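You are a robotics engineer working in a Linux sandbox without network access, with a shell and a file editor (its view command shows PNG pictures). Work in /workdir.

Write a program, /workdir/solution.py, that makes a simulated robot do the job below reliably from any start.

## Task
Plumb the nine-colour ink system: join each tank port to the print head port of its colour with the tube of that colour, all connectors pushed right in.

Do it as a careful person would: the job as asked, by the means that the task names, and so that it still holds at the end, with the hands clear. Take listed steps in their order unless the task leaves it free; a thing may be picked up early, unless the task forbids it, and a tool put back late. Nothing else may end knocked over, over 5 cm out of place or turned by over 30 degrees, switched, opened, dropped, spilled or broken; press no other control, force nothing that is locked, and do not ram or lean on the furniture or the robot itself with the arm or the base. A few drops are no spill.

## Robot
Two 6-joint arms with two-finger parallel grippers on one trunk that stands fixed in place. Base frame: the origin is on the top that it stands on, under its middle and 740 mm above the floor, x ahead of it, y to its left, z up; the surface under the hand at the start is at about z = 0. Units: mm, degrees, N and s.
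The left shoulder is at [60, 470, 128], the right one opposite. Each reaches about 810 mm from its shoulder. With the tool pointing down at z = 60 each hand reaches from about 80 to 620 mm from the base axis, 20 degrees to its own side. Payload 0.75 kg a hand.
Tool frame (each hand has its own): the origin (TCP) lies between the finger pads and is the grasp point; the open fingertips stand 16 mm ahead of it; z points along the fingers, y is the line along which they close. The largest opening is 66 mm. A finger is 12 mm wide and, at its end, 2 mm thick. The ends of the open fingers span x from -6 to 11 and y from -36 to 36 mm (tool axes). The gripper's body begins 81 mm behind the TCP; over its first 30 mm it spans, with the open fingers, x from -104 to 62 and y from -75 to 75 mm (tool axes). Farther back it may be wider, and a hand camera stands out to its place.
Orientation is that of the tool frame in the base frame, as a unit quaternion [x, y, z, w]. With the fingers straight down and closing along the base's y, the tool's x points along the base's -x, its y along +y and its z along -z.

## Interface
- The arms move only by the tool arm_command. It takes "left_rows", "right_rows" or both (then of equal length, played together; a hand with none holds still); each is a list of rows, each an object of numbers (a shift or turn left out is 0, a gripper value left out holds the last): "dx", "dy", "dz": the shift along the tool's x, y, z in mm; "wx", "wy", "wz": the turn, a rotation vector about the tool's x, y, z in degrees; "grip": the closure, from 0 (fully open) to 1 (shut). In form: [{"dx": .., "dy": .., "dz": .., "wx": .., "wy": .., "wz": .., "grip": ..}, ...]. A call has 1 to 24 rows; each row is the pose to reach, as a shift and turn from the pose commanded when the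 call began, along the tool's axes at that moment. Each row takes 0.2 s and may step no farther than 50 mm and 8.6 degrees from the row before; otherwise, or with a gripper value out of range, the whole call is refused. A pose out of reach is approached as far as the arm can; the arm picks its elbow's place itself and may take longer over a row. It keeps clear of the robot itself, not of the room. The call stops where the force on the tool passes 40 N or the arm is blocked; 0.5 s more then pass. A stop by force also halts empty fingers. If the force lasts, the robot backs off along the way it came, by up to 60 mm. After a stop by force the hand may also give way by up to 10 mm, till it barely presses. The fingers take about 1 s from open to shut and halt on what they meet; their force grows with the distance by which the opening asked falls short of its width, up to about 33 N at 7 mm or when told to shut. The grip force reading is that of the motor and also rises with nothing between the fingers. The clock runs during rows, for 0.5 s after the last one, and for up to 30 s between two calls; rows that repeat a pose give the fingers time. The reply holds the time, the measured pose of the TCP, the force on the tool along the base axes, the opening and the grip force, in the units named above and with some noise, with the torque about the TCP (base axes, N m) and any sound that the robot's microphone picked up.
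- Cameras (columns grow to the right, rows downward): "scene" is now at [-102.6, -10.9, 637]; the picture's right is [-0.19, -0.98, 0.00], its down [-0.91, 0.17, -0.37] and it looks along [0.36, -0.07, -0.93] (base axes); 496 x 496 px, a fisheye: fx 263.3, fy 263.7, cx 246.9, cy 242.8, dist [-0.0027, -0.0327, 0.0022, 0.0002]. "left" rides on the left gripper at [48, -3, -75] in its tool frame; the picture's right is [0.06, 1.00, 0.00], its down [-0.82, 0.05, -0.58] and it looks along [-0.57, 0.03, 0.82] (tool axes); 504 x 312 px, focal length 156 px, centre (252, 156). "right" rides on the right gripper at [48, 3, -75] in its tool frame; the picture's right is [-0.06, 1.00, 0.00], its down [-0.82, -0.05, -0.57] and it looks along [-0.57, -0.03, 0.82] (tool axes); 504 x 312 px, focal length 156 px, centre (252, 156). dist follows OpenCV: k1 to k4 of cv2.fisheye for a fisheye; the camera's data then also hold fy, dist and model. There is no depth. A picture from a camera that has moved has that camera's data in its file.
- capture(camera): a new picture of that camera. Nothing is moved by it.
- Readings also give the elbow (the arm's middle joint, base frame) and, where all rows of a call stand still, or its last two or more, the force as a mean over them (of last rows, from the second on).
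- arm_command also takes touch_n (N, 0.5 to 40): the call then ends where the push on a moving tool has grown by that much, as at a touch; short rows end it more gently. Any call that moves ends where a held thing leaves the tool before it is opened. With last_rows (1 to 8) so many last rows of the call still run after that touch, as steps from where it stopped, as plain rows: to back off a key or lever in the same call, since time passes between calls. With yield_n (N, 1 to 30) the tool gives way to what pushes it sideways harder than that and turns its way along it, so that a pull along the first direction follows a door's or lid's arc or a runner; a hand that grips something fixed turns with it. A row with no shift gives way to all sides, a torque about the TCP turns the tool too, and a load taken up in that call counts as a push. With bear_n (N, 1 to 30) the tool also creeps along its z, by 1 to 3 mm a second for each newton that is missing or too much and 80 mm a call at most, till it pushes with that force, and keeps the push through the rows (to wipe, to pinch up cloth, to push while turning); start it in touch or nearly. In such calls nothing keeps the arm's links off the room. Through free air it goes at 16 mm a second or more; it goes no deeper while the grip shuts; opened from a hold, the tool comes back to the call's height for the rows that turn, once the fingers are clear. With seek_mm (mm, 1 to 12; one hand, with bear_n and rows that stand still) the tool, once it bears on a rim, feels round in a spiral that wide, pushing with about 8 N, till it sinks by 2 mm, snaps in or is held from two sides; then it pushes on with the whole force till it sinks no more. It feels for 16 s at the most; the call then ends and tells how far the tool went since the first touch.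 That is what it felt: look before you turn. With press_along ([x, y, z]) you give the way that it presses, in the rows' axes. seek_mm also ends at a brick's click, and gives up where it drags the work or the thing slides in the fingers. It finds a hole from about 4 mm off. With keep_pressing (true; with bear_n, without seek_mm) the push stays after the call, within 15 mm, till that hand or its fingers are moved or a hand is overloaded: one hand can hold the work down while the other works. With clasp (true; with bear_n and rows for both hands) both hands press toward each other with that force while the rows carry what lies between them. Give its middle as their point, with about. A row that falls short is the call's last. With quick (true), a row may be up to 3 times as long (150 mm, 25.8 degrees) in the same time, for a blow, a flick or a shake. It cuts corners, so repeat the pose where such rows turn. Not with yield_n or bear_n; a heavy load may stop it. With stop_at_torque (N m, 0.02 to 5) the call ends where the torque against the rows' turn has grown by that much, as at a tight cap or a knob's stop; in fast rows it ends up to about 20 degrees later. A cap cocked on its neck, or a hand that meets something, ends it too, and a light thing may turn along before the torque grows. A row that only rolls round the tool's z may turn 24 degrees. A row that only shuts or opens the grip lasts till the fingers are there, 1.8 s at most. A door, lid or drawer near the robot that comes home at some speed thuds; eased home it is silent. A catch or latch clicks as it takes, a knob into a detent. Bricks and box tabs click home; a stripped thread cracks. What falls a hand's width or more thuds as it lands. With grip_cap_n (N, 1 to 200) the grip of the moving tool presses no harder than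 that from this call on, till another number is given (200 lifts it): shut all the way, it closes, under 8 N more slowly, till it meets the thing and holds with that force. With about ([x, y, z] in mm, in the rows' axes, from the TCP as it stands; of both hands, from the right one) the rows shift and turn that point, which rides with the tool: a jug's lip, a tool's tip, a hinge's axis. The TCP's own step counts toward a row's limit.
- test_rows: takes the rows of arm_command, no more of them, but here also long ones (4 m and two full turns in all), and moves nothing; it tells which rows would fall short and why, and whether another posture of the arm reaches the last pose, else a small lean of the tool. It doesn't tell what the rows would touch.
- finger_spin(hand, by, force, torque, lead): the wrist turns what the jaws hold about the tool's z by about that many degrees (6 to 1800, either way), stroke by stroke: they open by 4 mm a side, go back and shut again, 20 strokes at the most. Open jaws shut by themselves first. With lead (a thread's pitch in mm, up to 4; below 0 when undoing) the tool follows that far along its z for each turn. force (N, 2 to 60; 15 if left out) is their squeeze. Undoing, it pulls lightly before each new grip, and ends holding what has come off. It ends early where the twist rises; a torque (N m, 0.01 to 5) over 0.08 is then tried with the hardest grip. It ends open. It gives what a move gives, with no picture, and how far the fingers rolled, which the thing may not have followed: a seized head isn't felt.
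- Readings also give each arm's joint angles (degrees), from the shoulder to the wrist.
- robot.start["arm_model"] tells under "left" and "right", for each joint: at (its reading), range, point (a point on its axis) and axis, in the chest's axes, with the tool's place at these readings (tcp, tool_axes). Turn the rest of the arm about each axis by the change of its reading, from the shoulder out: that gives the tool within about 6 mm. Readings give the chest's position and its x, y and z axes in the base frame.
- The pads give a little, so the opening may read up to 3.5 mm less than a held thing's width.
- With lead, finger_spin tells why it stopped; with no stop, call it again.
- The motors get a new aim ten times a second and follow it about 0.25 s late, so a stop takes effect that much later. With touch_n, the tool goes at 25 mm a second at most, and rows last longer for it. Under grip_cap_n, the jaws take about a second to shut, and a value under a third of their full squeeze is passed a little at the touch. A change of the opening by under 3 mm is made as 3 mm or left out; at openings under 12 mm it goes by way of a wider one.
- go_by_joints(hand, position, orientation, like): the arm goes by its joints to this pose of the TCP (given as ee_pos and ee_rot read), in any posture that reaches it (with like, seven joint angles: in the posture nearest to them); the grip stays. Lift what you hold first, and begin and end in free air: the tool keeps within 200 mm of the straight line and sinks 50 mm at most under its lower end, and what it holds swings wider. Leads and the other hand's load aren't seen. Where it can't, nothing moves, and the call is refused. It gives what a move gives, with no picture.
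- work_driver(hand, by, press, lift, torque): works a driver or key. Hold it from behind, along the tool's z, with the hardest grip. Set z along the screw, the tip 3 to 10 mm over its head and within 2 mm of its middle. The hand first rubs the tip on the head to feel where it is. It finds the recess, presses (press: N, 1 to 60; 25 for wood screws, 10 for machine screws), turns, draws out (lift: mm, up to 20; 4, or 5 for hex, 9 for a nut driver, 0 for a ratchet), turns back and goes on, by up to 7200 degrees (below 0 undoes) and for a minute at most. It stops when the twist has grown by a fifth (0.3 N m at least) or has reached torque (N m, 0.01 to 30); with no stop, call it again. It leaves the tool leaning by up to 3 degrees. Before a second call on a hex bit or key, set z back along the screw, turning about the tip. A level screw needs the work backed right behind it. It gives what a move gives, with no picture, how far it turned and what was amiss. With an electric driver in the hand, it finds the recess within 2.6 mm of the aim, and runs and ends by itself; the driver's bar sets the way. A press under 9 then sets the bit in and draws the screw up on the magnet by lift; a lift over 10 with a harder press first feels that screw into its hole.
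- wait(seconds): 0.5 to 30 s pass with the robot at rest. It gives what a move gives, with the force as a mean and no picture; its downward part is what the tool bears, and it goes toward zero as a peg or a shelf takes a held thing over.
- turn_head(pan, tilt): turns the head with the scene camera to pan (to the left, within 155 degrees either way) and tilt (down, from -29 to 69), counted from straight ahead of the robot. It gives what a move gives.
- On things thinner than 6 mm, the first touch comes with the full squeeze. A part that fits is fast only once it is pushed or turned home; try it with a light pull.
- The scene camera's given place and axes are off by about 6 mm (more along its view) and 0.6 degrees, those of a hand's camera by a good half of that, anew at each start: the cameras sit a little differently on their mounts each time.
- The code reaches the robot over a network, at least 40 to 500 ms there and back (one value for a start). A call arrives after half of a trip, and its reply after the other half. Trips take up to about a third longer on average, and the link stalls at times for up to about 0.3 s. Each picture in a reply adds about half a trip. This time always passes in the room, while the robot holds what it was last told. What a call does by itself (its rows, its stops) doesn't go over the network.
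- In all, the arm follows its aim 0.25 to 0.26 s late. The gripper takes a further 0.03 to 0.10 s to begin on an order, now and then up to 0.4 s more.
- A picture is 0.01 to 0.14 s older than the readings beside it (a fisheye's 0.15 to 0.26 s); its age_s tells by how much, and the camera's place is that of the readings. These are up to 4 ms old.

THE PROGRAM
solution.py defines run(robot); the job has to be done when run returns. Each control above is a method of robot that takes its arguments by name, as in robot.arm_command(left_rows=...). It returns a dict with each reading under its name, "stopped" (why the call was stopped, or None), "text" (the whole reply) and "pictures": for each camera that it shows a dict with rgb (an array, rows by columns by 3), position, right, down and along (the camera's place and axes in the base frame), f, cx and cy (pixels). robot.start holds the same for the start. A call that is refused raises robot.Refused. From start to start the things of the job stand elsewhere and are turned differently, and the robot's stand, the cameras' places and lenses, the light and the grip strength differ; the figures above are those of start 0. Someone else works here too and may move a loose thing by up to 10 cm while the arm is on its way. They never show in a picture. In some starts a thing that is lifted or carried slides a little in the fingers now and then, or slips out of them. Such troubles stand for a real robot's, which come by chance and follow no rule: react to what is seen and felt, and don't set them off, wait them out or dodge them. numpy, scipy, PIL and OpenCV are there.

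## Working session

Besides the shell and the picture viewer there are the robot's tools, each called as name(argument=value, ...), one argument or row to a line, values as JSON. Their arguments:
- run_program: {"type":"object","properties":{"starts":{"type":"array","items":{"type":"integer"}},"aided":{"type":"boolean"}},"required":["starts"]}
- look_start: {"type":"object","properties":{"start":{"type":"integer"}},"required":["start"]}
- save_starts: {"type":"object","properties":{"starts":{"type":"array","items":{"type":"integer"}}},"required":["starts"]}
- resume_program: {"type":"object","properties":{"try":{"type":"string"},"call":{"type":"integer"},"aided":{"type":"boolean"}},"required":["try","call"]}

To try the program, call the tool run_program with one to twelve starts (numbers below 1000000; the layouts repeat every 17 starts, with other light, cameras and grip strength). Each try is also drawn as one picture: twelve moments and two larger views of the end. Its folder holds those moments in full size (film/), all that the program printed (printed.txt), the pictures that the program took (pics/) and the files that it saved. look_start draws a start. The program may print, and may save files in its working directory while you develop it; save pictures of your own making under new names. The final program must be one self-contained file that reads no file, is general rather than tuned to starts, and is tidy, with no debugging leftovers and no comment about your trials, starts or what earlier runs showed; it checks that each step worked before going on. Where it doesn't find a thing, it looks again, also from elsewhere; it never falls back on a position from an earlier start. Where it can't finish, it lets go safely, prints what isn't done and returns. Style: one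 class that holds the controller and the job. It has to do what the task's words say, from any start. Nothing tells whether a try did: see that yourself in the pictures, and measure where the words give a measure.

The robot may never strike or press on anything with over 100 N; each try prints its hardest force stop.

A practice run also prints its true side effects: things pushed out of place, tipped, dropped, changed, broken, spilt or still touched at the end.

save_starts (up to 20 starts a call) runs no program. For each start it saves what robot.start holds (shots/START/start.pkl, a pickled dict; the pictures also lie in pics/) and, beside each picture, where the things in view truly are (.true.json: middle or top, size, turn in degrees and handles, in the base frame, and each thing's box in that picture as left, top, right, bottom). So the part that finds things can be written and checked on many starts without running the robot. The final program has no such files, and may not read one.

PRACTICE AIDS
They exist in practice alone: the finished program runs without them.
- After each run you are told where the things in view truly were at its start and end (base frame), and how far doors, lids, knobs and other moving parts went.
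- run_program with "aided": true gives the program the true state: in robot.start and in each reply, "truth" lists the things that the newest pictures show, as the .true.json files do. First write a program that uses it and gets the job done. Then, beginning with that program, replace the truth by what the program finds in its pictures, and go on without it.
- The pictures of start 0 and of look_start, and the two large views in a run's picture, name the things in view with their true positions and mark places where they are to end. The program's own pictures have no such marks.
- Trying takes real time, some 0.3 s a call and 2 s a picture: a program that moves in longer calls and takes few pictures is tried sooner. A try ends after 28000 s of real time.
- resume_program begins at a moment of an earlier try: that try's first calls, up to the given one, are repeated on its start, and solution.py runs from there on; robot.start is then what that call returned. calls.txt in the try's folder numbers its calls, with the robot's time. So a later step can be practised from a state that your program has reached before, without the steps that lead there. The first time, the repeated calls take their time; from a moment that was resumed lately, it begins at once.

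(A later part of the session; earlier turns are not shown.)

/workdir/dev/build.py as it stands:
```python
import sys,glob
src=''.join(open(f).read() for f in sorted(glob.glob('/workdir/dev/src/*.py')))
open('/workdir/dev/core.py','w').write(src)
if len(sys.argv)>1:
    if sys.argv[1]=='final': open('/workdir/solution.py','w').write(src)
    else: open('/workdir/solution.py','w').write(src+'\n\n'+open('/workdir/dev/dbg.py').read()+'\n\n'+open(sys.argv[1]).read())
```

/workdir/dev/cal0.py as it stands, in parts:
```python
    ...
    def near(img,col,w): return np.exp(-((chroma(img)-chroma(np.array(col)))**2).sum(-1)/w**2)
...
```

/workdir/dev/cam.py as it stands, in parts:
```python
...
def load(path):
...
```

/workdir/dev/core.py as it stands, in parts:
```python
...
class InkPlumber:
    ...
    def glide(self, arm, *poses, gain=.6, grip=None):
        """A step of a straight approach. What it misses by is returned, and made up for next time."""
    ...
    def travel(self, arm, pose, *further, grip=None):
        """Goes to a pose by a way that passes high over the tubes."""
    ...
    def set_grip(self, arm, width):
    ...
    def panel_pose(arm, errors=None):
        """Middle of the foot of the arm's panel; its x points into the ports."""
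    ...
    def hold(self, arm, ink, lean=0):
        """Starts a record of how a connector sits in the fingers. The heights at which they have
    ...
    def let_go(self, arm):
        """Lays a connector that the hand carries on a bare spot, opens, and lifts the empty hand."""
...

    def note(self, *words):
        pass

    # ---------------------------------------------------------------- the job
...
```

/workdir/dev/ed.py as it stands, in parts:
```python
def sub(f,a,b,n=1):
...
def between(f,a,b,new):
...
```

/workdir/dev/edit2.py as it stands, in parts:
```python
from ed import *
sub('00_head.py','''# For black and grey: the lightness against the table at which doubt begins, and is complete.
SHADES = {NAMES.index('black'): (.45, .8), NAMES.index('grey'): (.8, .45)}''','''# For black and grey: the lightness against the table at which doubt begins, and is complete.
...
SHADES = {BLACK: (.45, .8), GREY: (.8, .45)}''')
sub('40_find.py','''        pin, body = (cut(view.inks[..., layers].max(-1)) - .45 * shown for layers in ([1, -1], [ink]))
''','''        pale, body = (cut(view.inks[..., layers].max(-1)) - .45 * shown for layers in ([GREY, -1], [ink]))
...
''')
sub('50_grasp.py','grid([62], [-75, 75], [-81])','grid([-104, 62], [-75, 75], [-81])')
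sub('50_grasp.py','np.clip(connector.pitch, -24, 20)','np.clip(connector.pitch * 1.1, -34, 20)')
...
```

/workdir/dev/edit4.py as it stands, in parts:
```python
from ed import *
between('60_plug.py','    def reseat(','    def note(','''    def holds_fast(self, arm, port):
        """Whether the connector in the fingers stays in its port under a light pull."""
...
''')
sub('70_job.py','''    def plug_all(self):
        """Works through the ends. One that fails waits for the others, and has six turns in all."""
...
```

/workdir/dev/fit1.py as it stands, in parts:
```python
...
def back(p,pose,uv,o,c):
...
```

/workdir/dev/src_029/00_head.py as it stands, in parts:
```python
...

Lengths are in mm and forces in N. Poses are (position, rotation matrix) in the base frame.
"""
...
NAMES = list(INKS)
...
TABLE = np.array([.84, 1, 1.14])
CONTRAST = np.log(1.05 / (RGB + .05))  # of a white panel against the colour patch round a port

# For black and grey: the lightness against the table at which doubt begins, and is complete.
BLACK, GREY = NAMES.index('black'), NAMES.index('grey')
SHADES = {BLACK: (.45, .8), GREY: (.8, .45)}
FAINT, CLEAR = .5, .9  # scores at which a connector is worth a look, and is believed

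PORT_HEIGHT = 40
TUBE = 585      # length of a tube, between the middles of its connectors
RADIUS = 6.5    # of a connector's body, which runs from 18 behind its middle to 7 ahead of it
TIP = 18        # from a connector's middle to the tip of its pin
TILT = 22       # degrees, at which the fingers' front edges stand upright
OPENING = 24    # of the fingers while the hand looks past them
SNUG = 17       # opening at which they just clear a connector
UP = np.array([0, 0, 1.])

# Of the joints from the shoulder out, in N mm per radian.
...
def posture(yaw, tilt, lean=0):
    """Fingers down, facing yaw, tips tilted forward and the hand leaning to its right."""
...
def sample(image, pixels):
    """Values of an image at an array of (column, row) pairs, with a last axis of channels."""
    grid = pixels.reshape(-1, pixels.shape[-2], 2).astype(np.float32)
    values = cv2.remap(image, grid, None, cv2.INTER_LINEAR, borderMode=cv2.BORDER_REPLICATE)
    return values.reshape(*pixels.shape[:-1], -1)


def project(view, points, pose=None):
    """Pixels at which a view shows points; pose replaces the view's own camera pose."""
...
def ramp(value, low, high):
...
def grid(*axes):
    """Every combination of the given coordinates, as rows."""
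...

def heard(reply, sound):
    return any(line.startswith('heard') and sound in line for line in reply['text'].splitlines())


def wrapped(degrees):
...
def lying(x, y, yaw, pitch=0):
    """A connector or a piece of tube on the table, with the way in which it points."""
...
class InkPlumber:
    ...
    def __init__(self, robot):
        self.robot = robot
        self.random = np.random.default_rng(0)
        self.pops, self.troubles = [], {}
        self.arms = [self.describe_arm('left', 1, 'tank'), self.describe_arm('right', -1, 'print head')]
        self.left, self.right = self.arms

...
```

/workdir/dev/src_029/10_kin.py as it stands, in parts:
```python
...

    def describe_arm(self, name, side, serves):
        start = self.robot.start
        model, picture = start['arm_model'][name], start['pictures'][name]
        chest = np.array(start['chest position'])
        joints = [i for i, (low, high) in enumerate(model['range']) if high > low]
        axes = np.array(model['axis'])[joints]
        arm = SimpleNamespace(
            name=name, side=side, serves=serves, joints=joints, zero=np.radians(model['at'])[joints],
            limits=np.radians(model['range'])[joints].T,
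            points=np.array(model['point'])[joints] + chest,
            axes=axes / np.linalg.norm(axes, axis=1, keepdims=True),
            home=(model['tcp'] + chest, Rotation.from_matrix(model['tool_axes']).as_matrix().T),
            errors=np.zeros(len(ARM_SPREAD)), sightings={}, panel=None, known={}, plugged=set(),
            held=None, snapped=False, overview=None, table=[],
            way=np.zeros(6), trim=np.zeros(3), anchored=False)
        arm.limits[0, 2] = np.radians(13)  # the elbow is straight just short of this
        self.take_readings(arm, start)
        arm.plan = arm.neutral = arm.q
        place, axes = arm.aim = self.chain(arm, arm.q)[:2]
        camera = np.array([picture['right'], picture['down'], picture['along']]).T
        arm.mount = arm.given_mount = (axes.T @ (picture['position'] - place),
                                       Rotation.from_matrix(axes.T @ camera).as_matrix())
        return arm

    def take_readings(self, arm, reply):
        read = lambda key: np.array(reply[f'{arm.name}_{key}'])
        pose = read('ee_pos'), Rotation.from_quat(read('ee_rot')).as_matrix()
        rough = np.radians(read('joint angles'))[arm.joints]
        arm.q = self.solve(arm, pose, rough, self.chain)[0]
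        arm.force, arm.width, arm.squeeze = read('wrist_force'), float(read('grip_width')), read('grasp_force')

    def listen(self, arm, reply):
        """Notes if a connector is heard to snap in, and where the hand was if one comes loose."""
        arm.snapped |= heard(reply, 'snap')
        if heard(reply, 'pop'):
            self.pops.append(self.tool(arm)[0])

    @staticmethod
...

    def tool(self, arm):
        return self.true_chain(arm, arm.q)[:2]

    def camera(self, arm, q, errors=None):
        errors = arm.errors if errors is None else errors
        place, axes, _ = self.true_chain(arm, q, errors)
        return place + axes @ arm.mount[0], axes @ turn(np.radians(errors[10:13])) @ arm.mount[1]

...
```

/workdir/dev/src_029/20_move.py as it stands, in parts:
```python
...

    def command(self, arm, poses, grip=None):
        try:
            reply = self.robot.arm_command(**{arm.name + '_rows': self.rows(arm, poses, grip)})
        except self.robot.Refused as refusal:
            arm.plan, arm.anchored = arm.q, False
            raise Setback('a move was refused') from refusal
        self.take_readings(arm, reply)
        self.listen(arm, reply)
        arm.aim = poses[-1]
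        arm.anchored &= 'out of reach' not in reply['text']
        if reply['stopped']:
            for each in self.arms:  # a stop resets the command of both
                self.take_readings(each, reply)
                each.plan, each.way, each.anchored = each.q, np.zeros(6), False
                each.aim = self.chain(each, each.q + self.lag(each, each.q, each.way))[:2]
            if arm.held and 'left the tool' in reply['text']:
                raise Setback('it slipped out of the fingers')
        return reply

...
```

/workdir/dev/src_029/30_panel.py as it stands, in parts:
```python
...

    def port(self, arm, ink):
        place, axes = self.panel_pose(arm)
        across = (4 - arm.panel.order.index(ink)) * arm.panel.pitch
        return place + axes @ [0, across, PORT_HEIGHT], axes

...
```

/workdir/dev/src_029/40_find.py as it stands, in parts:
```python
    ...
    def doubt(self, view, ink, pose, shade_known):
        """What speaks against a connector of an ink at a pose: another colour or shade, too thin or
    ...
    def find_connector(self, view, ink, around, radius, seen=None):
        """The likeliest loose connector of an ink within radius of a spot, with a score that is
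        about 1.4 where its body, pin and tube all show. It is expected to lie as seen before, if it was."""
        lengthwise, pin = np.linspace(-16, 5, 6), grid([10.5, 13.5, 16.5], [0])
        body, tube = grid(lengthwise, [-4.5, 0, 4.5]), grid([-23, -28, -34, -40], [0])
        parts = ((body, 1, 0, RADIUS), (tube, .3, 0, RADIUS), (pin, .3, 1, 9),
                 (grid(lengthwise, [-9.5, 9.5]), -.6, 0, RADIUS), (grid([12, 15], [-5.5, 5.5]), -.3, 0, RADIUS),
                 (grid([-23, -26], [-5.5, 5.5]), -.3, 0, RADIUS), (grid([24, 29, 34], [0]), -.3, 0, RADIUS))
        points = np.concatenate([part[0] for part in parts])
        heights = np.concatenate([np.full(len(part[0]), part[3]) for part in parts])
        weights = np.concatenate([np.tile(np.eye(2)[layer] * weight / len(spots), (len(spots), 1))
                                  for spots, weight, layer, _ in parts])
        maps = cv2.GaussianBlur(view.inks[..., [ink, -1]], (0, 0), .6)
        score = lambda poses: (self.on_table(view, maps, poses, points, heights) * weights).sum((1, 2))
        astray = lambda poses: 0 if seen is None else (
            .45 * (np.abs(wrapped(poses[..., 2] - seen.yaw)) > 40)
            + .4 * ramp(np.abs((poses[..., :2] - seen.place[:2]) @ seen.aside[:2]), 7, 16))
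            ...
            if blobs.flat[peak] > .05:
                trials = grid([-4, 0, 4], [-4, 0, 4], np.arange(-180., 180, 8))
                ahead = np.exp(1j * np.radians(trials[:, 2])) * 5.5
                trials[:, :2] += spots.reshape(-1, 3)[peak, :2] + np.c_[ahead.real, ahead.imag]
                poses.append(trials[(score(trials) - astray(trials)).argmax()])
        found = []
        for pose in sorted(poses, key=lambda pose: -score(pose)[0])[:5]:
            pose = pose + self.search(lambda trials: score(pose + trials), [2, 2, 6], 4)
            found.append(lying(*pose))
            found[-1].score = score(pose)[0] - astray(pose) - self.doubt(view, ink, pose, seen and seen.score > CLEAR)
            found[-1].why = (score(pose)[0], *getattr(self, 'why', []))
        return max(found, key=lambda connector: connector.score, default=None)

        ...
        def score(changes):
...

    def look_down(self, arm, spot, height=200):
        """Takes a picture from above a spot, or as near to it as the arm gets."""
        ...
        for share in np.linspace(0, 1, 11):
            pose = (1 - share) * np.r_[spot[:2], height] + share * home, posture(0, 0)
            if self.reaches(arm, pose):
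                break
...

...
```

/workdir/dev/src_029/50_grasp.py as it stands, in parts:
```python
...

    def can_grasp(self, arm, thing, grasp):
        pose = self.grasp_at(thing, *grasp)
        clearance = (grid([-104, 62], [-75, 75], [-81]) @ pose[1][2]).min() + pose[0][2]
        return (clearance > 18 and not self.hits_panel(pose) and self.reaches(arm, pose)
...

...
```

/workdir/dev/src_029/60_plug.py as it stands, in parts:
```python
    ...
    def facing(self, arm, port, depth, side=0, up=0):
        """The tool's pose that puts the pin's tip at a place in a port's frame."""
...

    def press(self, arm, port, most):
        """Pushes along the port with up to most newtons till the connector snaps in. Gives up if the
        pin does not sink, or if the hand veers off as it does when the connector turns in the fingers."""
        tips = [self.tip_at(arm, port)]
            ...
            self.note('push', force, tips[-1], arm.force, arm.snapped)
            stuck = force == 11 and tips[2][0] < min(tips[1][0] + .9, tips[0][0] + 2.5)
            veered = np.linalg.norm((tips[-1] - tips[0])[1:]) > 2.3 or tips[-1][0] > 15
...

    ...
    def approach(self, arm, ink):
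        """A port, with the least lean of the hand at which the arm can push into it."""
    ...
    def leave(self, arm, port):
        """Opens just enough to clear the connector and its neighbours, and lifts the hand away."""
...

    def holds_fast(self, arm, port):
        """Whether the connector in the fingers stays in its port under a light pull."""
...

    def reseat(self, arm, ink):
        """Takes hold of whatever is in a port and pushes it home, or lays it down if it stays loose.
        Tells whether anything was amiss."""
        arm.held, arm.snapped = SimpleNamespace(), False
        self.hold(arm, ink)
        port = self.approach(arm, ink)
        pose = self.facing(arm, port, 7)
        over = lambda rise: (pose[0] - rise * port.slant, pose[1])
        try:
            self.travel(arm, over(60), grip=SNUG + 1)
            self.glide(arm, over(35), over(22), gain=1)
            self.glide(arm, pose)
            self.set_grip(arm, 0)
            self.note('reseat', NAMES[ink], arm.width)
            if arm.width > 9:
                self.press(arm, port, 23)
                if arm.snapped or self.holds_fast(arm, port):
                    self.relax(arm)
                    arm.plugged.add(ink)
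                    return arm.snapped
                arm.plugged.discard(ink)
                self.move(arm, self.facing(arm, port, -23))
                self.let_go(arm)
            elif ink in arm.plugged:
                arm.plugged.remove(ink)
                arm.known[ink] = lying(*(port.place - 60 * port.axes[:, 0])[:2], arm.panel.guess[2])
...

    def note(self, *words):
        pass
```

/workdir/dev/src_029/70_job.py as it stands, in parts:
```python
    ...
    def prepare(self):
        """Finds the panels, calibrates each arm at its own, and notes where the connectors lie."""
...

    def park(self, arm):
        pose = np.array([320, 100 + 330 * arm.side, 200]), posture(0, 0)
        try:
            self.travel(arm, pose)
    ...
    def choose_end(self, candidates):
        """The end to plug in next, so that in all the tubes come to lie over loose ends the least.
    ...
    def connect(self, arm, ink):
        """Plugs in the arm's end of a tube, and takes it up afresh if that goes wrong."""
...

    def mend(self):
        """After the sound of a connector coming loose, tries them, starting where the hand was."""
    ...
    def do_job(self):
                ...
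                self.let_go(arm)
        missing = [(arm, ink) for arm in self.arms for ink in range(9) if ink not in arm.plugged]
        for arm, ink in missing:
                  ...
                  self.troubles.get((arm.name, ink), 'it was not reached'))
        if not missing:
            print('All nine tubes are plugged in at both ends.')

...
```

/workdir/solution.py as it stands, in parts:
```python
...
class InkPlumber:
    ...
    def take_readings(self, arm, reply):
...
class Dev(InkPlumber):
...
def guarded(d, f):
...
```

```bash
cd /workdir/dev; cat ed.py; cat > edit5.py <<'E'
from ed import *
between('60_plug.py','    def holds_fast(','    def note(','''    def reseat(self, arm, ink):
        """Takes hold of whatever is in a port and pushes it home. Tells whether anything was amiss."""
        arm.held, arm.snapped = SimpleNamespace(), False
        self.hold(arm, ink)
        port = self.approach(arm, ink)
        pose = self.facing(arm, port, 7)
        over = lambda rise: (pose[0] - rise * port.slant, pose[1])
        try:
            self.travel(arm, over(60), grip=SNUG + 1)
            self.glide(arm, over(35), over(22), gain=1)
            self.glide(arm, pose)
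            self.set_grip(arm, 0)
            self.note('reseat', NAMES[ink], arm.width)
            if arm.width > 9:
                self.press(arm, port, 23, entering=False)
                arm.plugged.add(ink)
                return arm.snapped
            if ink in arm.plugged:
                arm.plugged.remove(ink)
                arm.known[ink] = lying(*(port.place - 60 * port.axes[:, 0])[:2], arm.panel.guess[2])
            return True
        finally:
            self.leave(arm, port)

''')
sub('60_plug.py','''    def press(self, arm, port, most):
        """Pushes along the port with up to most newtons till the connector snaps in. Gives up if the
        pin does not sink, or if the hand veers off as it does when the connector turns in the fingers."""''',
'''    def press(self, arm, port, most, entering=True):
        """Pushes along the port with up to most newtons till the connector snaps in. Gives up if an
        entering pin does not sink, or if the hand veers off because the connector turns in the fingers."""''')
sub('60_plug.py','stuck = force == 11 and tips','stuck = entering and force == 11 and tips')
between('70_job.py','    def mend(','        missing = [(arm, ink)','''    def looks_empty(self, arm):
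        """The inks whose connectors were plugged into an arm's panel, but do not show there from above."""
        origin, frame = self.panel_pose(arm)
        view = self.look_down(arm, origin - 20 * frame[:, 0], 170, 15)
        body = grid([-26, -22, -18, -14], [-3, 0, 3], [3]) @ frame.T
        shows = lambda ink: sample(view.inks[..., ink], project(view, self.port(arm, ink)[0] + body)).mean()
        self.note('sees', *['%s %.2f' % (NAMES[ink], shows(ink)) for ink in range(9)])
        return {ink for ink in arm.plugged if shows(ink) < .3}

    def mend(self):
        """Tries the ports that look empty. Till it has found as many loose connectors as were heard
        to pop out it also tries the others, starting where the hand was at the time."""
        pops, self.pops, suspects = self.pops, [], []
        for arm in self.arms:
            empty = set()
            with suppress(Setback):
                empty = self.looks_empty(arm)
            self.park(arm)
            for ink in arm.plugged:
                away = min((np.linalg.norm(self.port(arm, ink)[0] - where) for where in pops), default=0)
                suspects.append((ink not in empty, away, arm, ink))
        unexplained = len(pops)
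        for shown, _, arm, ink in sorted(suspects, key=lambda suspect: suspect[:2]):
            if unexplained > 0 or not shown:
                with suppress(Setback):
                    unexplained -= self.reseat(arm, ink)
                self.park(arm)

    def plug_all(self):
        """Works through the ends, and checks the ports after any pop and when all are done.
        An end that fails waits for the others."""
        turns, checked = np.zeros((2, 9), int), False
        while self.clock < PATIENCE:
            ends = [(side, ink) for side, arm in enumerate(self.arms) for ink in range(9)
                    if ink not in arm.plugged and turns[side, ink] < TURNS]
            if self.pops or not (ends or checked):
                self.mend()
                checked = True
            elif ends:
                fewest = min(turns[end] // 2 for end in ends)
                side, ink = self.choose_end([end for end in ends if turns[end] // 2 == fewest])
                turns[side, ink] += 1
                self.connect(self.arms[side], ink)
                checked = False
            else:
                return

    def do_job(self):
        """Does the whole job, and prints what is left undone."""
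        try:
            self.prepare()
            self.plug_all()
        except Exception as trouble:
            print('Cannot go on:', trouble)
            self.note('CRASH', __import__('traceback').format_exc())
            for arm in self.arms:
                self.let_go(arm)
''')
sub('70_job.py','''        if not missing:
''','''        if self.pops:
            print('Not done: a connector was heard to pop out, and has not been put back.')
        elif not missing:
''')
sub('40_find.py','''    def look_down(self, arm, spot, height=200):''','''    def look_down(self, arm, spot, height=200, tilt=0):''')
sub('40_find.py','''share * home, posture(0, 0)''','''share * home, posture(0, tilt)''')
sub('10_kin.py','''        """Notes if a connector is heard to snap in, and where the hand was if one comes loose."""
        arm.snapped |= heard(reply, 'snap')
        if heard(reply, 'pop'):
            self.pops.append(self.tool(arm)[0])
''','''        """Notes if a connector is heard to snap in, and where the hand was for each that pops out."""
        arm.snapped |= heard(reply, 'snap') > 0
        self.pops += [self.tool(arm)[0]] * heard(reply, 'pop')
''')
sub('00_head.py','''def heard(reply, sound):
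    return any(line.startswith('heard') and sound in line for line in reply['text'].splitlines())
''','''def heard(reply, sound):
    """How often a reply tells of a sound."""
    return sum(line.count(sound) for line in reply['text'].splitlines() if line.startswith('heard'))
''')
sub('10_kin.py','''        arm.force, arm.width, arm.squeeze = read('wrist_force'), float(read('grip_width')), read('grasp_force')
''','''        arm.width, arm.squeeze = float(read('grip_width')), float(read('grasp_force'))
        arm.force = read('wrist_force')  # dev
        self.clock = reply['clock']
''')
sub('00_head.py','''UP = np.array([0, 0, 1.])
''','''TURNS = 6       # that one end of a tube gets before it is given up
PATIENCE = 3600  # seconds, after which nothing new is begun
UP = np.array([0, 0, 1.])
''')
E
python3 edit5.py; grep -n 'arm.force\|\.why\|\.hole\|evidence' src/*.py | cut -c1-150; grep -n "clock" ../shots/0/* 2>/dev/null | head -3; python3 -c "
import pickle; s=pickle.load(open('/workdir/shots/0/start.pkl','rb')); print(s['clock'], s['left_grasp_force'])"; ls ../runs/029_start48/state*; sed -n 548,552p ../runs/029_start48/calls.txt; grep -n 'go_by_joints' ../runs/029_start48/notes.txt | head -3
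```

```text
def sub(f,a,b,n=1):
    p='/workdir/dev/src/'+f; s=open(p).read(); assert s.count(a)>=1,(f,a); assert n==0 or s.count(a)==n,(f,a,s.count(a)); open(p,'w').write(s.replace(a,b))
def between(f,a,b,new):
    p='/workdir/dev/src/'+f; s=open(p).read(); i=s.index(a); j=s.index(b,i) if b else len(s); open(p,'w').write(s[:i]+new+s[j:])
src/10_kin.py:33:        arm.force = read('wrist_force')  # dev
src/40_find.py:103:        self.why = (share, foreign.mean(), tube, pinless, wide, shade)
src/40_find.py:141:            found[-1].why = (score(pose)[0], *getattr(self, 'why', []))
src/60_plug.py:29:        def evidence(changes):
src/60_plug.py:38:            blob, edge = evidence(changes)
src/60_plug.py:42:        held.evidence = [value[0] for value in evidence(held.change[None])]
src/60_plug.py:43:        held.pin_shows = evidence(held.change[None])[0][0] > .5
src/60_plug.py:61:        self.hole = shift, score(shift[None])[0]
src/60_plug.py:91:            self.note('feel', depth, self.tip_at(arm, port), arm.force)
src/60_plug.py:112:            self.note('push', force, tips[-1], arm.force, arm.snapped)
src/60_plug.py:129:            self.note('tap', self.tip_at(arm, port), arm.force)
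0.0 0.0
../runs/029_start48/state.pkl
../runs/029_start48/state1064.pkl
../runs/029_start48/state108.pkl
../runs/029_start48/state1092.pkl
../runs/029_start48/state135.pkl
../runs/029_start48/state163.pkl
../runs/029_start48/state190.pkl
../runs/029_start48/state216.pkl
../runs/029_start48/state245.pkl
../runs/029_start48/state272.pkl
../runs/029_start48/state298.pkl
../runs/029_start48/state326.pkl
../runs/029_start48/state353.pkl
../runs/029_start48/state381.pkl
../runs/029_start48/state410.pkl
../runs/029_start48/state438.pkl
../runs/029_start48/state469.pkl
../runs/029_start48/state505.pkl
../runs/029_start48/state571.pkl
../runs/029_start48/state635.pkl
../runs/029_start48/state665.pkl
../runs/029_start48/state786.pkl
../runs/029_start48/state81.pkl
../runs/029_start48/state813.pkl
../runs/029_start48/state873.pkl
../runs/029_start48/state987.pkl
../runs/029_start48/stateend.pkl
548 749.5 s arm_command
549 750.5 s arm_command
550 751.7 s arm_command
551 754.6 s arm_command
552 757.3 s arm_command
4:#4 go_by_joints {'hand': 'left', 'position': [355.29375345527063, 414.2530541476519, 327.6490707599473], 'like': [10.686737596088166, -8.215395404114577, 0.0, 81.28968728433863, 0.006822776552988959, 106.98191669433665, 10.647400753315088], 'orientation': [-5.035178461983728e-06, 0.9999396639414028, -0.0020349934194929266, 0.010794778978014648]} t 4.7 real 1.7 
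52:#29 go_by_joints {'hand': 'right', 'position': [298.599625782388, -469.90018443889096, 330.76348335059976], 'like': [0.029408255075004653, -19.480180852364125, 0.0, 91.01402942602316, -0.0040801172704221095, 108.5137296344992, -0.018619875677651356], 'orientation': [3.1076031860119254e-06, 0.9999563127577118, 8.349272373887942e-06, 0.009347325640723766]} t 43.9 real 1.5 
1245:#590 go_by_joints {'hand': 'left', 'position': [405.4356726967145, 379.4811532261264, 103.77107656227389], 'like': [16.587194680922607, -8.030994958138946, 0.0, 128.97666134601192, -5.84665898733566, 35.6497704249387, 11.560971784073601], 'orientation': [0.07668487357709014, 0.9730428402981923, -0.015300801949019517, 0.21696300737362886]} t 809.2 real 0.8 
```

```bash
cd /workdir/dev; cat > full.py <<'E'
def run(robot): guarded(Dev(robot), Dev.do_job)
E
cat > t48.py <<'E'
PATIENCE = 1300
def job(d):
    for arm in d.arms: d.take_readings(arm, d.robot.start); arm.plan = arm.q; arm.held = None
    d.left.plugged |= {NAMES.index('teal'), NAMES.index('blue')}
    d.pops = [np.array([340., 380, 60])] * 2
    d.stage = 'x'; d.note('===== left mend t 0')
    d.prepare = lambda: None
    d.state = lambda: {k: v for k, v in vars(d).items() if k not in ('robot', 'kept', 'overview', 'prepare', 'state')}
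    d.do_job()
def run(robot): guarded(Dev(robot, '029_start48/state571.pkl'), job)
E
python3 build.py t48.py; python3 -m pyflakes ../solution.py 2>&1 | head; python3 -c "import ast;ast.parse(open('/workdir/solution.py').read())"
```

```text
python3.13: No module named pyflakes
```

resume_program(
  try="029_start48",
  call=551,
)

```text
start 48: the program ran to its end; ended at 1099 s after 233 calls; force stops 0; side effects: none; picture: runs/030_start48/film.png
truly, at the start (base frame, mm): yellow ink tube middle [224.0, 32.0, 3.0]; yellow tube connector middle [293.0, -252.0, 6.0], turned 12.0 degrees; blue ink tube middle [182.0, 142.0, 3.0]; blue tube connector middle [178.0, -151.0, 7.0], turned 0.0 degrees; orange ink tube middle [236.0, 121.0, 4.0]; orange tube connector middle [255.0, 410.0, 6.0], turned -1.0 degrees; orange tube connector middle [136.0, -138.0, 7.0], turned -56.0 degrees; black ink tube middle [308.0, 172.0, 3.0]; black tube connector middle [304.0, 465.0, 6.0], turned 1.0 degrees; black tube connector middle [311.0, -121.0, 6.0], turned 1.0 degrees; pink ink tube middle [346.0, 34.0, 3.0]; pink tube connector middle [320.0, 326.0, 6.0], turned 6.0 degrees; pink tube connector middle [384.0, -256.0, 6.0], turned 6.0 degrees; green ink tube middle [376.0, 85.0, 3.0]; green tube connector middle [348.0, 372.0, 6.0], turned 10.0 degrees; green tube connector middle [350.0, -204.0, 7.0], turned -7.0 degrees
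truly, at the end (base frame, mm): yellow ink tube middle [361.0, 62.0, 18.0]; yellow tube connector middle [487.0, 219.0, 40.0], turned -90.0 degrees; blue ink tube middle [382.0, 152.0, 24.0]; blue tube connector middle [488.0, 371.0, 40.0], turned -90.0 degrees; orange ink tube middle [390.0, 26.0, 26.0]; orange tube connector middle [488.0, 181.0, 40.0], turned -91.0 degrees; black ink tube middle [388.0, 229.0, 22.0]; black tube connector middle [487.0, 447.0, 40.0], turned -88.0 degrees; pink ink tube middle [384.0, 48.0, 16.0]; pink tube connector middle [488.0, 257.0, 40.0], turned -89.0 degrees; green ink tube middle [377.0, 41.0, 16.0]; green tube connector middle [488.0, 143.0, 40.0], turned -90.0 degrees; grey ink tube middle [393.0, 189.0, 14.0]; grey tube connector middle [488.0, 409.0, 40.0], turned -89.0 degrees; grey tube connector middle [487.0, 40.0, 40.0], turned 91.0 degrees; red ink tube middle [382.0, 103.0, 16.0]
All nine tubes are plugged in at both ends.
```

```bash
cd /workdir/dev; python3 s.py '030_start*' full | cut -c1-900; ls ../runs/030_start48 ../runs/030_start48/film | head -40
```

```text
## 030_start48 done 4 clean 1 shows  
571 L mend 574:sees black 0.97 grey 0.66 blue 0.00 teal 0.99 red 0.96 pink 0.91 yellow 0.92 ora 578:sees black 0.55 grey 0.90 blue 0.00 teal 0.99 red 0.99 pink 0.92 yellow 0.98 ora 583:reseat blue 0.0 590:reseat blue 0.0
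593 R blue look(None) look(None) look(-0.40 168 -13 34) look(None) look(None) look(0.44 213 1 -134) @612(1.47 203 -13 -130) g[24,-18,0] 617:shift 58 [241.5 28.5 -140.1] [180, 0] -0.3 [280. -120.] 619:tube [242.5 27.3 -140.1] 0.91 t0.3 w2.5 @632(1.52 269 -132 -72) t1.7 h(1.9 0.4 0.3) tap1.1 p11:5.7 SNAP15:10.2
653 L blue @659(1.31 442 374 33) PITCH-16 st(1.1 0) t2.8 h(-4.7 0.5 1.9) felt-2.0 h(0.6 0.2 -11.1) !681 its connector sits badly in the fingers! @691(1.47 336 447 63) t0.6 h(0.2 0.3 1.1) tap1.5 p11:5.5 SNAP19:11.5
713 L orange @720(1.45 245 439 128) t1.2 h(-2.5 -0. -0.1) tap1. p11:5.8 SNAP19:11.8
744 R orange look(0.53 188 -85 -134) look(-0.83 344 -26 177) look(0.40 218 -49 -134) @757(1.31 190 -88 -135) g[16,-24,0] st(1.0 -8) 763:shift 50 [223.7 -50.4 -130.4] [180, 0] 0.1 [280. -140.] 765:tube [225.2 -51.7 -130.4] 0.79 t0.6 w3.2 @777(1.42 258 -181 -108) t2.3 h(0.7 0.4 0.7) tap1.4 p11:6.1 SNAP15:10.9 800:sees black 0.95 grey 0.77 blue 0.99 teal 0.98 red 0.93 pink 0.88 yellow 0.91 ora 803:sees black 0.57 grey 0.92 blue 0.99 teal 0.95 red 0.98 pink 0.94 yellow 0.99 ora
../runs/030_start48:
calls.txt
film
film.png
notes.txt
pics
printed.txt
rec.pkl
solution.py
state.pkl
state593.pkl
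state653.pkl
state713.pkl
state744.pkl
views.pkl

../runs/030_start48/film:
00_0s.png
01_42s.png
02_77s.png
03_130s.png
04_186s.png
05_263s.png
06_363s.png
07_500s.png
08_655s.png
09_806s.png
10_946s.png
11_1099s.png
```

View /workdir/runs/030_start48/film.png

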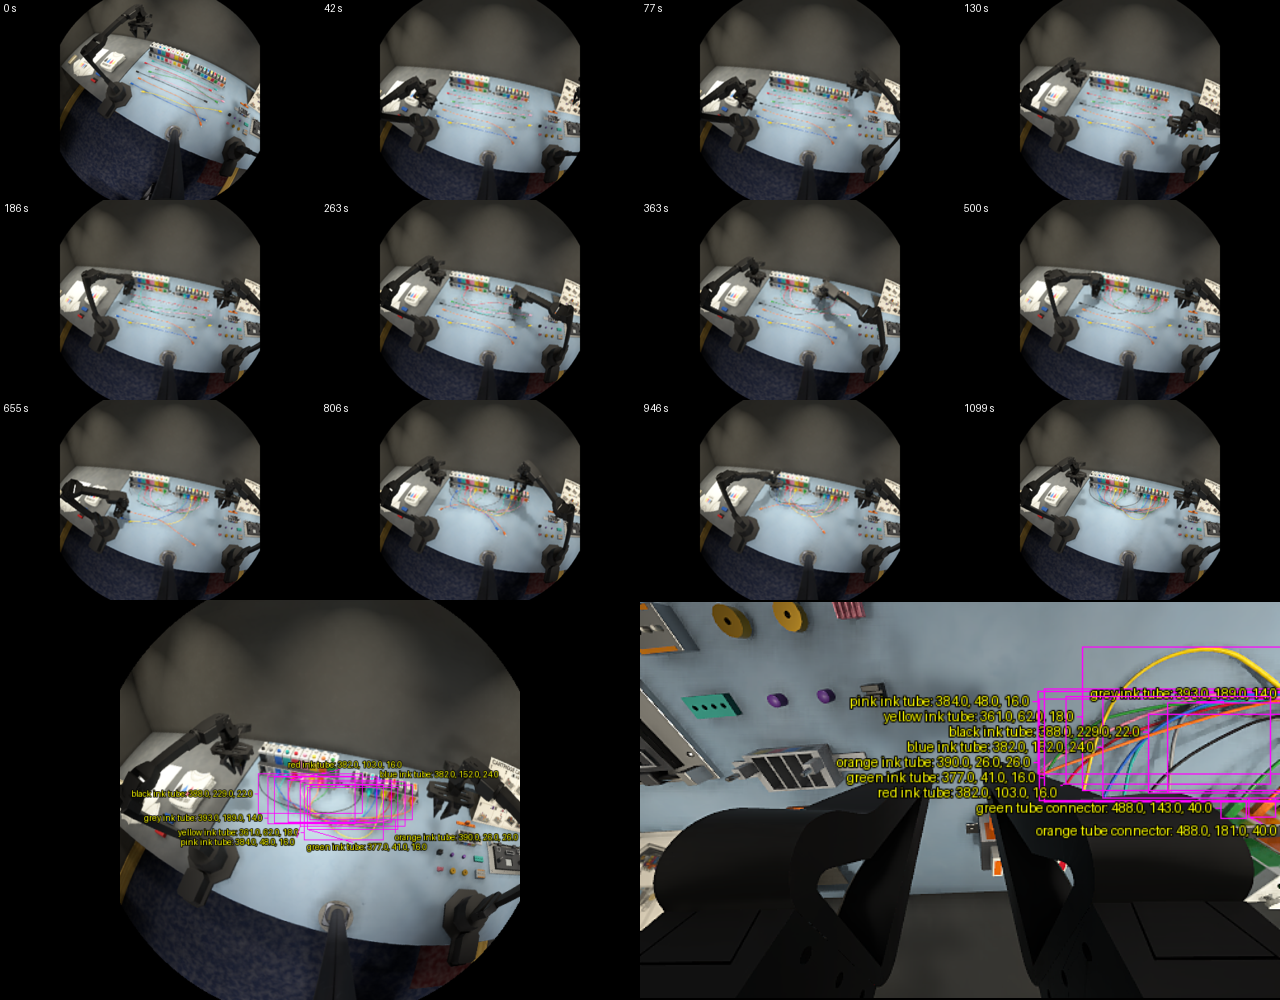

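```bash
cd /workdir/dev; cat > build.py <<'E'
import sys,glob,re
src=''.join(open(f).read() for f in sorted(glob.glob('/workdir/dev/src/*.py')))
open('/workdir/dev/core.py','w').write(src)
def strip(s):
    s=s.replace("    def note(self, *words):\n        pass\n","")
    s=''.join(l for l in s.splitlines(True) if not re.match(r"\s*(self\.note\(|self\.why =|found\[-1\]\.why|self\.hole =|held\.evidence =|.*# dev$)",l))
    return re.sub(r'\n\n\n(    [#d@])',r'\n\n\1',s)
if len(sys.argv)>1:
    if sys.argv[1]=='final': open('/workdir/solution.py','w').write(strip(src))
    else: open('/workdir/solution.py','w').write(src+'\n\n'+open('/workdir/dev/dbg.py').read()+'\n\n'+open(sys.argv[1]).read())
E
python3 build.py final; wc ../solution.py; awk 'length>110{print FNR": "length": "$0}' ../solution.py; grep -n 'note\|why\|__import__' ../solution.py
cat > lint.py <<'E'
import ast,re,builtins
s=open('/workdir/solution.py').read(); t=ast.parse(s)
# unused methods / globals / locals, undefined names
names=[n.name for n in ast.walk(t) if isinstance(n,(ast.FunctionDef,ast.ClassDef))]
names+=[x.id for n in t.body if isinstance(n,ast.Assign) for x in ast.walk(n.targets[0]) if isinstance(x,ast.Name)]
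names+=[a.asname or a.name for n in t.body if isinstance(n,(ast.Import,ast.ImportFrom)) for a in n.names]
for n in names:
    if len(re.findall(r'\b'+n+r'\b',s))<2: print('unused',n)
glob=set(names)|set(dir(builtins))
for c in t.body:
  for f in (c.body if isinstance(c,ast.ClassDef) else [c]):
    if isinstance(f,ast.FunctionDef):
        st={x.id for x in ast.walk(f) if isinstance(x,ast.Name) and isinstance(x.ctx,ast.Store)}|{a.arg for a in ast.walk(f) if isinstance(a,ast.arg)}|{x.name for x in ast.walk(f) if isinstance(x,(ast.FunctionDef,ast.ExceptHandler))}
        ld={x.id for x in ast.walk(f) if isinstance(x,ast.Name) and isinstance(x.ctx,ast.Load)}
        u=st-ld-{'_','self',f.name,None}
        if u: print('unused in',f.name,u)
        if ld-st-glob: print('UNDEFINED in',f.name,ld-st-glob)
        if not ast.get_docstring(f): print('   no doc',f.name)
attrs={x.attr for x in ast.walk(t) if isinstance(x,ast.Attribute) and isinstance(x.ctx,ast.Store)}
for a in attrs:
    if not any(isinstance(x,ast.Attribute) and x.attr==a and isinstance(x.ctx,ast.Load) for x in ast.walk(t)): print('attr never read',a)
E
python3 lint.py | tr '\n' ';'
```

```text
 1458  9605 79575 ../solution.py
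342: 113:         if abs((goal - arm.plan) @ [-1, 0, 0, 0, 0, 1]) > 2.6:  # the short way round may end at the wrist's stop
639: 111:         pixels = project(view, grid(np.arange(100, 460, 4.), np.arange(-280, 520, 4.), [0]).reshape(90, -1, 3))
662: 122:             near(84, 30) * ramp(strength, .05, .13), warm * ramp(np.maximum(tone, gleam), 1.05, 1.3)])).astype(np.float32)
713: 112:         return (doubt + (not shade_known) * ramp(shade, *SHADES[ink]) + .1 * pinless + .3 * ramp(tube, .25, .05)
722: 112:                  (grid(lengthwise, [-9.5, 9.5]), -.6, 0, RADIUS), (grid([12, 15], [-5.5, 5.5]), -.3, 0, RADIUS),
749: 118:             found[-1].score = score(pose)[0] - astray(pose) - self.doubt(view, ink, pose, seen and seen.score > CLEAR)
859: 115:             hits = (np.abs(y) < 4.5 * server.panel.pitch + 25) & ((x > -3) & (z < 72) | (x > 8) & (z < height + 6))
1113: 127:             return 30 * np.log(np.maximum(blob, 0) + .1) + 30 * np.log(edge) - 2 * np.log1p((changes / spread) ** 2 / 3).sum(1)
1134: 113:         return place + axes @ [0, *shift] if score(shift[None])[0] > .25 and np.abs(shift).max() < 2.5 else place
1273:        """Finds the panels, calibrates each arm at its own, and notes where the connectors lie."""
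unused run;unused __init__;   no doc yawed;   no doc chroma;   no doc ramp;   no doc raised;   no doc wrapped;   no doc __init__;   no doc other;   no doc describe_arm;   no doc take_readings;   no doc tool;   no doc camera;   no doc command;   no doc set_grip;   no doc port;   no doc camera_at_panel;   no doc can_grasp;   no doc check_hold;   no doc park;   no doc run;
```

```bash
cd /workdir/dev; cat > edit6.py <<'E'
from ed import *
sub('20_move.py','''        if abs((goal - arm.plan) @ [-1, 0, 0, 0, 0, 1]) > 2.6:  # the short way round may end at the wrist's stop
            half = len(route) // 2
''','''        if abs((goal - arm.plan) @ [-1, 0, 0, 0, 0, 1]) > 2.6:
            half = len(route) // 2  # the short way round may end at the wrist's stop
''')
sub('40_find.py','''        pixels = project(view, grid(np.arange(100, 460, 4.), np.arange(-280, 520, 4.), [0]).reshape(90, -1, 3))
''','''        table = grid(np.arange(100, 460, 4.), np.arange(-280, 520, 4.), [0]).reshape(90, -1, 3)
        pixels = project(view, table)
''')
sub('40_find.py','''            near(84, 30) * ramp(strength, .05, .13), warm * ramp(np.maximum(tone, gleam), 1.05, 1.3)])).astype(np.float32)
''','''            near(84, 30) * ramp(strength, .05, .13),
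            warm * ramp(np.maximum(tone, gleam), 1.05, 1.3)])).astype(np.float32)
''')
sub('40_find.py','''        return (doubt + (not shade_known) * ramp(shade, *SHADES[ink]) + .1 * pinless + .3 * ramp(tube, .25, .05)
                + .4 * ramp(share + foreign.mean(), .7, .4) + .4 * ramp(wide, .3, .8))
''','''        return (doubt + (not shade_known) * ramp(shade, *SHADES[ink]) + .1 * pinless
                + .3 * ramp(tube, .25, .05) + .4 * ramp(share + foreign.mean(), .7, .4)
                + .4 * ramp(wide, .3, .8))
''')
sub('40_find.py','''        parts = ((body, 1, 0, RADIUS), (tube, .3, 0, RADIUS), (pin, .3, 1, 9),
                 (grid(lengthwise, [-9.5, 9.5]), -.6, 0, RADIUS), (grid([12, 15], [-5.5, 5.5]), -.3, 0, RADIUS),
                 (grid([-23, -26], [-5.5, 5.5]), -.3, 0, RADIUS), (grid([24, 29, 34], [0]), -.3, 0, RADIUS))
''','''        # Each part has its points, a weight, a layer (the ink's colour or the pin's white) and a height.
        parts = ((body, 1, 0, RADIUS), (tube, .3, 0, RADIUS), (pin, .3, 1, 9),
                 (grid(lengthwise, [-9.5, 9.5]), -.6, 0, RADIUS),
                 (grid([12, 15], [-5.5, 5.5]), -.3, 0, RADIUS),
                 (grid([-23, -26], [-5.5, 5.5]), -.3, 0, RADIUS),
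                 (grid([24, 29, 34], [0]), -.3, 0, RADIUS))
''')
sub('40_find.py','''            found.append(lying(*pose))
            found[-1].score = score(pose)[0] - astray(pose) - self.doubt(view, ink, pose, seen and seen.score > CLEAR)
''','''            doubt = self.doubt(view, ink, pose, seen and seen.score > CLEAR)
            found.append(lying(*pose))
            found[-1].score = score(pose)[0] - astray(pose) - doubt
''')
sub('50_grasp.py','''            hits = (np.abs(y) < 4.5 * server.panel.pitch + 25) & ((x > -3) & (z < 72) | (x > 8) & (z < height + 6))
''','''            abreast = np.abs(y) < 4.5 * server.panel.pitch + 25
            hits = abreast & ((x > -3) & (z < 72) | (x > 8) & (z < height + 6))
''')
sub('60_plug.py','''            return 30 * np.log(np.maximum(blob, 0) + .1) + 30 * np.log(edge) - 2 * np.log1p((changes / spread) ** 2 / 3).sum(1)
''','''            unlikely = np.log1p((changes / spread) ** 2 / 3).sum(1)
            return 30 * np.log(np.maximum(blob, 0) + .1) + 30 * np.log(edge) - 2 * unlikely
''')
sub('60_plug.py','''        return place + axes @ [0, *shift] if score(shift[None])[0] > .25 and np.abs(shift).max() < 2.5 else place
''','''        believed = score(shift[None])[0] > .25 and np.abs(shift).max() < 2.5
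        return place + axes @ [0, *shift] if believed else place
''')
sub('00_head.py','''PORT_HEIGHT = 40
TUBE = 585      # length of a tube, between the middles of its connectors
RADIUS = 6.5    # of a connector's body, which runs from 18 behind its middle to 7 ahead of it
TIP = 18        # from a connector's middle to the tip of its pin
TILT = 22       # degrees, at which the fingers' front edges stand upright
OPENING = 24    # of the fingers while the hand looks past them
SNUG = 17       # opening at which they just clear a connector
TURNS = 6       # that one end of a tube gets before it is given up
PATIENCE''','''PORT_HEIGHT = 40
TUBE = 585       # length of a tube, between the middles of its connectors
RADIUS = 6.5     # of a connector's body, which runs from 18 behind its middle to 7 ahead of it
TIP = 18         # from a connector's middle to the tip of its pin
TILT = 22        # degrees, at which the fingers' front edges stand upright
OPENING = 24     # of the fingers while the hand looks past them
SNUG = 17        # opening at which they just clear a connector
TURNS = 6        # that one end of a tube gets before it is given up
PATIENCE''')
sub('00_head.py','''Lengths are in mm and forces in N.''','''The head camera finds the two panels of ports. Each arm calibrates itself at its own panel, the left
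at the tanks and the right at the print head. Then, end by end, a hand finds a connector, takes it from
behind, lines its pin up with the port and pushes till it is heard to snap in.

Lengths are in mm and forces in N.''')
sub('00_head.py','''# For black and grey: the lightness against the table at which doubt begins, and is complete.
BLACK, GREY = NAMES.index('black'), NAMES.index('grey')
''','''BLACK, GREY = NAMES.index('black'), NAMES.index('grey')

# For black and grey: the lightness against the table at which doubt begins, and is complete.
''')
sub('00_head.py','''round a port

BLACK''','''round a port
BLACK''')
sub('00_head.py','''        self.pops, self.troubles = [], {}
''','''        self.clock, self.pops, self.troubles = 0, [], {}
''')
sub('00_head.py','''    grid = pixels.reshape(-1, pixels.shape[-2], 2).astype(np.float32)
    values = cv2.remap(image, grid, None,''','''    spots = pixels.reshape(-1, pixels.shape[-2], 2).astype(np.float32)
    values = cv2.remap(image, spots, None,''')
sub('10_kin.py','''    def describe_arm(self, name, side, serves):
''','''    def describe_arm(self, name, side, serves):
        """The record of an arm: its model, what has been learned about it, and how far it has got."""
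''')
sub('10_kin.py','''    def tool(self, arm):
''','''    def tool(self, arm):
        """The tool's true pose."""
''')
sub('10_kin.py','''    def camera(self, arm, q, errors=None):
''','''    def camera(self, arm, q, errors=None):
        """The true pose of an arm's camera at joint readings q."""
''')
sub('20_move.py','''    def command(self, arm, poses, grip=None):
''','''    def command(self, arm, poses, grip=None):
        """Sends nominal poses and an opening to an arm, and takes in the reply."""
''')
sub('30_panel.py','''    def port(self, arm, ink):
''','''    def port(self, arm, ink):
        """The pose of an ink's port in the arm's panel."""
''')
sub('50_grasp.py','''    def can_grasp(self, arm, thing, grasp):
''','''    def can_grasp(self, arm, thing, grasp):
        """Whether a grasp is within reach and keeps the hand off the table, the panels and the robot."""
''')
sub('70_job.py','''    def park(self, arm):
''','''    def park(self, arm):
        """Takes a hand up and out of the other one's way."""
''')
E
python3 edit6.py; python3 build.py final;  awk 'length>110{print FNR": "length": "$0}' ../solution.py; python3 lint.py | tr '\n' ';'; sed -n 1,60p ../solution.py; grep -n -A14 'def reseat' ../solution.py | head -5; sed -n '/def connect/,$p' ../solution.py
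```

```text
unused run;unused __init__;   no doc yawed;   no doc chroma;   no doc ramp;   no doc raised;   no doc wrapped;   no doc __init__;   no doc other;   no doc take_readings;   no doc set_grip;   no doc camera_at_panel;   no doc check_hold;   no doc run;"""Plumbs a nine-colour ink system: every tube joins the tank and print head ports of its colour.

The head camera finds the two panels of ports. Each arm calibrates itself at its own panel, the left
at the tanks and the right at the print head. Then, end by end, a hand finds a connector, takes it from
behind, lines its pin up with the port and pushes till it is heard to snap in.

Lengths are in mm and forces in N. Poses are (position, rotation matrix) in the base frame.
"""
from contextlib import suppress
from itertools import islice
from types import SimpleNamespace

import cv2
import numpy as np
from scipy.optimize import least_squares, linear_sum_assignment
from scipy.spatial.transform import Rotation

# Colours as they look once the light blue table has been balanced to TABLE.
INKS = dict(black=(.16, .16, .18), grey=(.62, .62, .64), blue=(.14, .35, .85),
            teal=(.15, .72, .68), red=(.85, .15, .22), pink=(1, .6, .78),
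            yellow=(1, .88, .15), orange=(1, .5, .15), green=(.2, .65, .22))
NAMES = list(INKS)
RGB = np.array(list(INKS.values()))
TABLE = np.array([.84, 1, 1.14])
CONTRAST = np.log(1.05 / (RGB + .05))  # of a white panel against the colour patch round a port
BLACK, GREY = NAMES.index('black'), NAMES.index('grey')

# For black and grey: the lightness against the table at which doubt begins, and is complete.
SHADES = {BLACK: (.45, .8), GREY: (.8, .45)}
FAINT, CLEAR = .5, .9  # scores at which a connector is worth a look, and is believed

PORT_HEIGHT = 40
TUBE = 585       # length of a tube, between the middles of its connectors
RADIUS = 6.5     # of a connector's body, which runs from 18 behind its middle to 7 ahead of it
TIP = 18         # from a connector's middle to the tip of its pin
TILT = 22        # degrees, at which the fingers' front edges stand upright
OPENING = 24     # of the fingers while the hand looks past them
SNUG = 17        # opening at which they just clear a connector
TURNS = 6        # that one end of a tube gets before it is given up
PATIENCE = 3600  # seconds, after which nothing new is begun
UP = np.array([0, 0, 1.])

# Of the joints from the shoulder out, in N mm per radian.
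STIFFNESS = np.array([140, 400, 350, 55, 125, 15]) * 1000

# Outline of an open fingertip in the tool's x and y, 16 mm ahead of the TCP.
FINGERTIP = np.array([[-11.5, 39.1], [-0.8, 33.3], [9.2, 33.4], [5.9, 44]])

# Spread of an arm's unknowns: six joint offsets and four sags (degrees), camera turn (degrees),
# tool shift, shoulder height, and the shift and turn of the panel that the arm serves.
ARM_SPREAD = np.array([.7, 1, 1, 2, 2, 4, .5, .5, .5, .5, .4, .4, .4, 2, 2, 2, 3, 15, 15, 2])


def turn(vector):
    """Rotation matrix of a rotation vector in radians."""
    return cv2.Rodrigues(np.asarray(vector, float))[0]


def turn_of(matrix):
    """Rotation vector of a rotation matrix, in radians."""
1267:    def reseat(self, arm, ink):
1268-        """Takes hold of whatever is in a port and pushes it home. Tells whether anything was amiss."""
1269-        arm.held, arm.snapped = SimpleNamespace(), False
1270-        self.hold(arm, ink)
1271-        port = self.approach(arm, ink)
    def connect(self, arm, ink):
        """Plugs in the arm's end of a tube, and takes it up afresh if that goes wrong."""
        other = self.other(arm)
        for fussy in (True, True, False):
            try:
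                arm.overview = self.look_down(arm, (320, 100 + 330 * arm.side))
                self.fetch(arm, ink)
                self.plug(arm, ink, fussy)
                other.known[ink] = self.dragged(arm, ink)
                break
            except Setback as setback:
                self.troubles[arm.name, ink] = str(setback)
                self.let_go(arm)
                arm.anchored = False
                if ink in arm.plugged or self.pops:
                    break
        else:
            with suppress(Setback):
                self.reseat(arm, ink)  # it may have stayed in the port when it slipped
        self.park(arm)

    def looks_empty(self, arm):
        """The inks whose connectors were plugged into an arm's panel, but do not show there from above."""
        origin, frame = self.panel_pose(arm)
        view = self.look_down(arm, origin - 20 * frame[:, 0], 170, 15)
        body = grid([-26, -22, -18, -14], [-3, 0, 3], [3]) @ frame.T
        shows = lambda ink: sample(view.inks[..., ink], project(view, self.port(arm, ink)[0] + body)).mean()
        return {ink for ink in arm.plugged if shows(ink) < .3}

    def mend(self):
        """Tries the ports that look empty. Till it has found as many loose connectors as were heard
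        to pop out it also tries the others, starting where the hand was at the time."""
        pops, self.pops, suspects = self.pops, [], []
        for arm in self.arms:
            empty = set()
            with suppress(Setback):
                empty = self.looks_empty(arm)
            self.park(arm)
            for ink in arm.plugged:
                away = min((np.linalg.norm(self.port(arm, ink)[0] - where) for where in pops), default=0)
                suspects.append((ink not in empty, away, arm, ink))
        unexplained = len(pops)
        for shown, _, arm, ink in sorted(suspects, key=lambda suspect: suspect[:2]):
            if unexplained > 0 or not shown:
                with suppress(Setback):
                    unexplained -= self.reseat(arm, ink)
                self.park(arm)

    def plug_all(self):
        """Works through the ends, and checks the ports after any pop and when all are done.
        An end that fails waits for the others."""
        turns, checked = np.zeros((2, 9), int), False
        while self.clock < PATIENCE:
            ends = [(side, ink) for side, arm in enumerate(self.arms) for ink in range(9)
                    if ink not in arm.plugged and turns[side, ink] < TURNS]
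            if self.pops or not (ends or checked):
                self.mend()
                checked = True
            elif ends:
                fewest = min(turns[end] // 2 for end in ends)
                side, ink = self.choose_end([end for end in ends if turns[end] // 2 == fewest])
                turns[side, ink] += 1
                self.connect(self.arms[side], ink)
                checked = False
            else:
                return

    def do_job(self):
        """Does the whole job, and prints what is left undone."""
        try:
            self.prepare()
            self.plug_all()
        except Exception as trouble:
            print('Cannot go on:', trouble)
            for arm in self.arms:
                self.let_go(arm)
        missing = [(arm, ink) for arm in self.arms for ink in range(9) if ink not in arm.plugged]
        for arm, ink in missing:
            print(f'Not done: the {NAMES[ink]} tube is not in its {arm.serves} port;',
                  self.troubles.get((arm.name, ink), 'it was not reached'))
        if self.pops:
            print('Not done: a connector was heard to pop out, and has not been put back.')
        elif not missing:
            print('All nine tubes are plugged in at both ends.')


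def run(robot):
    InkPlumber(robot).do_job()
```

```bash
cd /workdir; cp solution.py dev/final_031.py; cp -r dev/src dev/src_031
```

```text
(no output)
```

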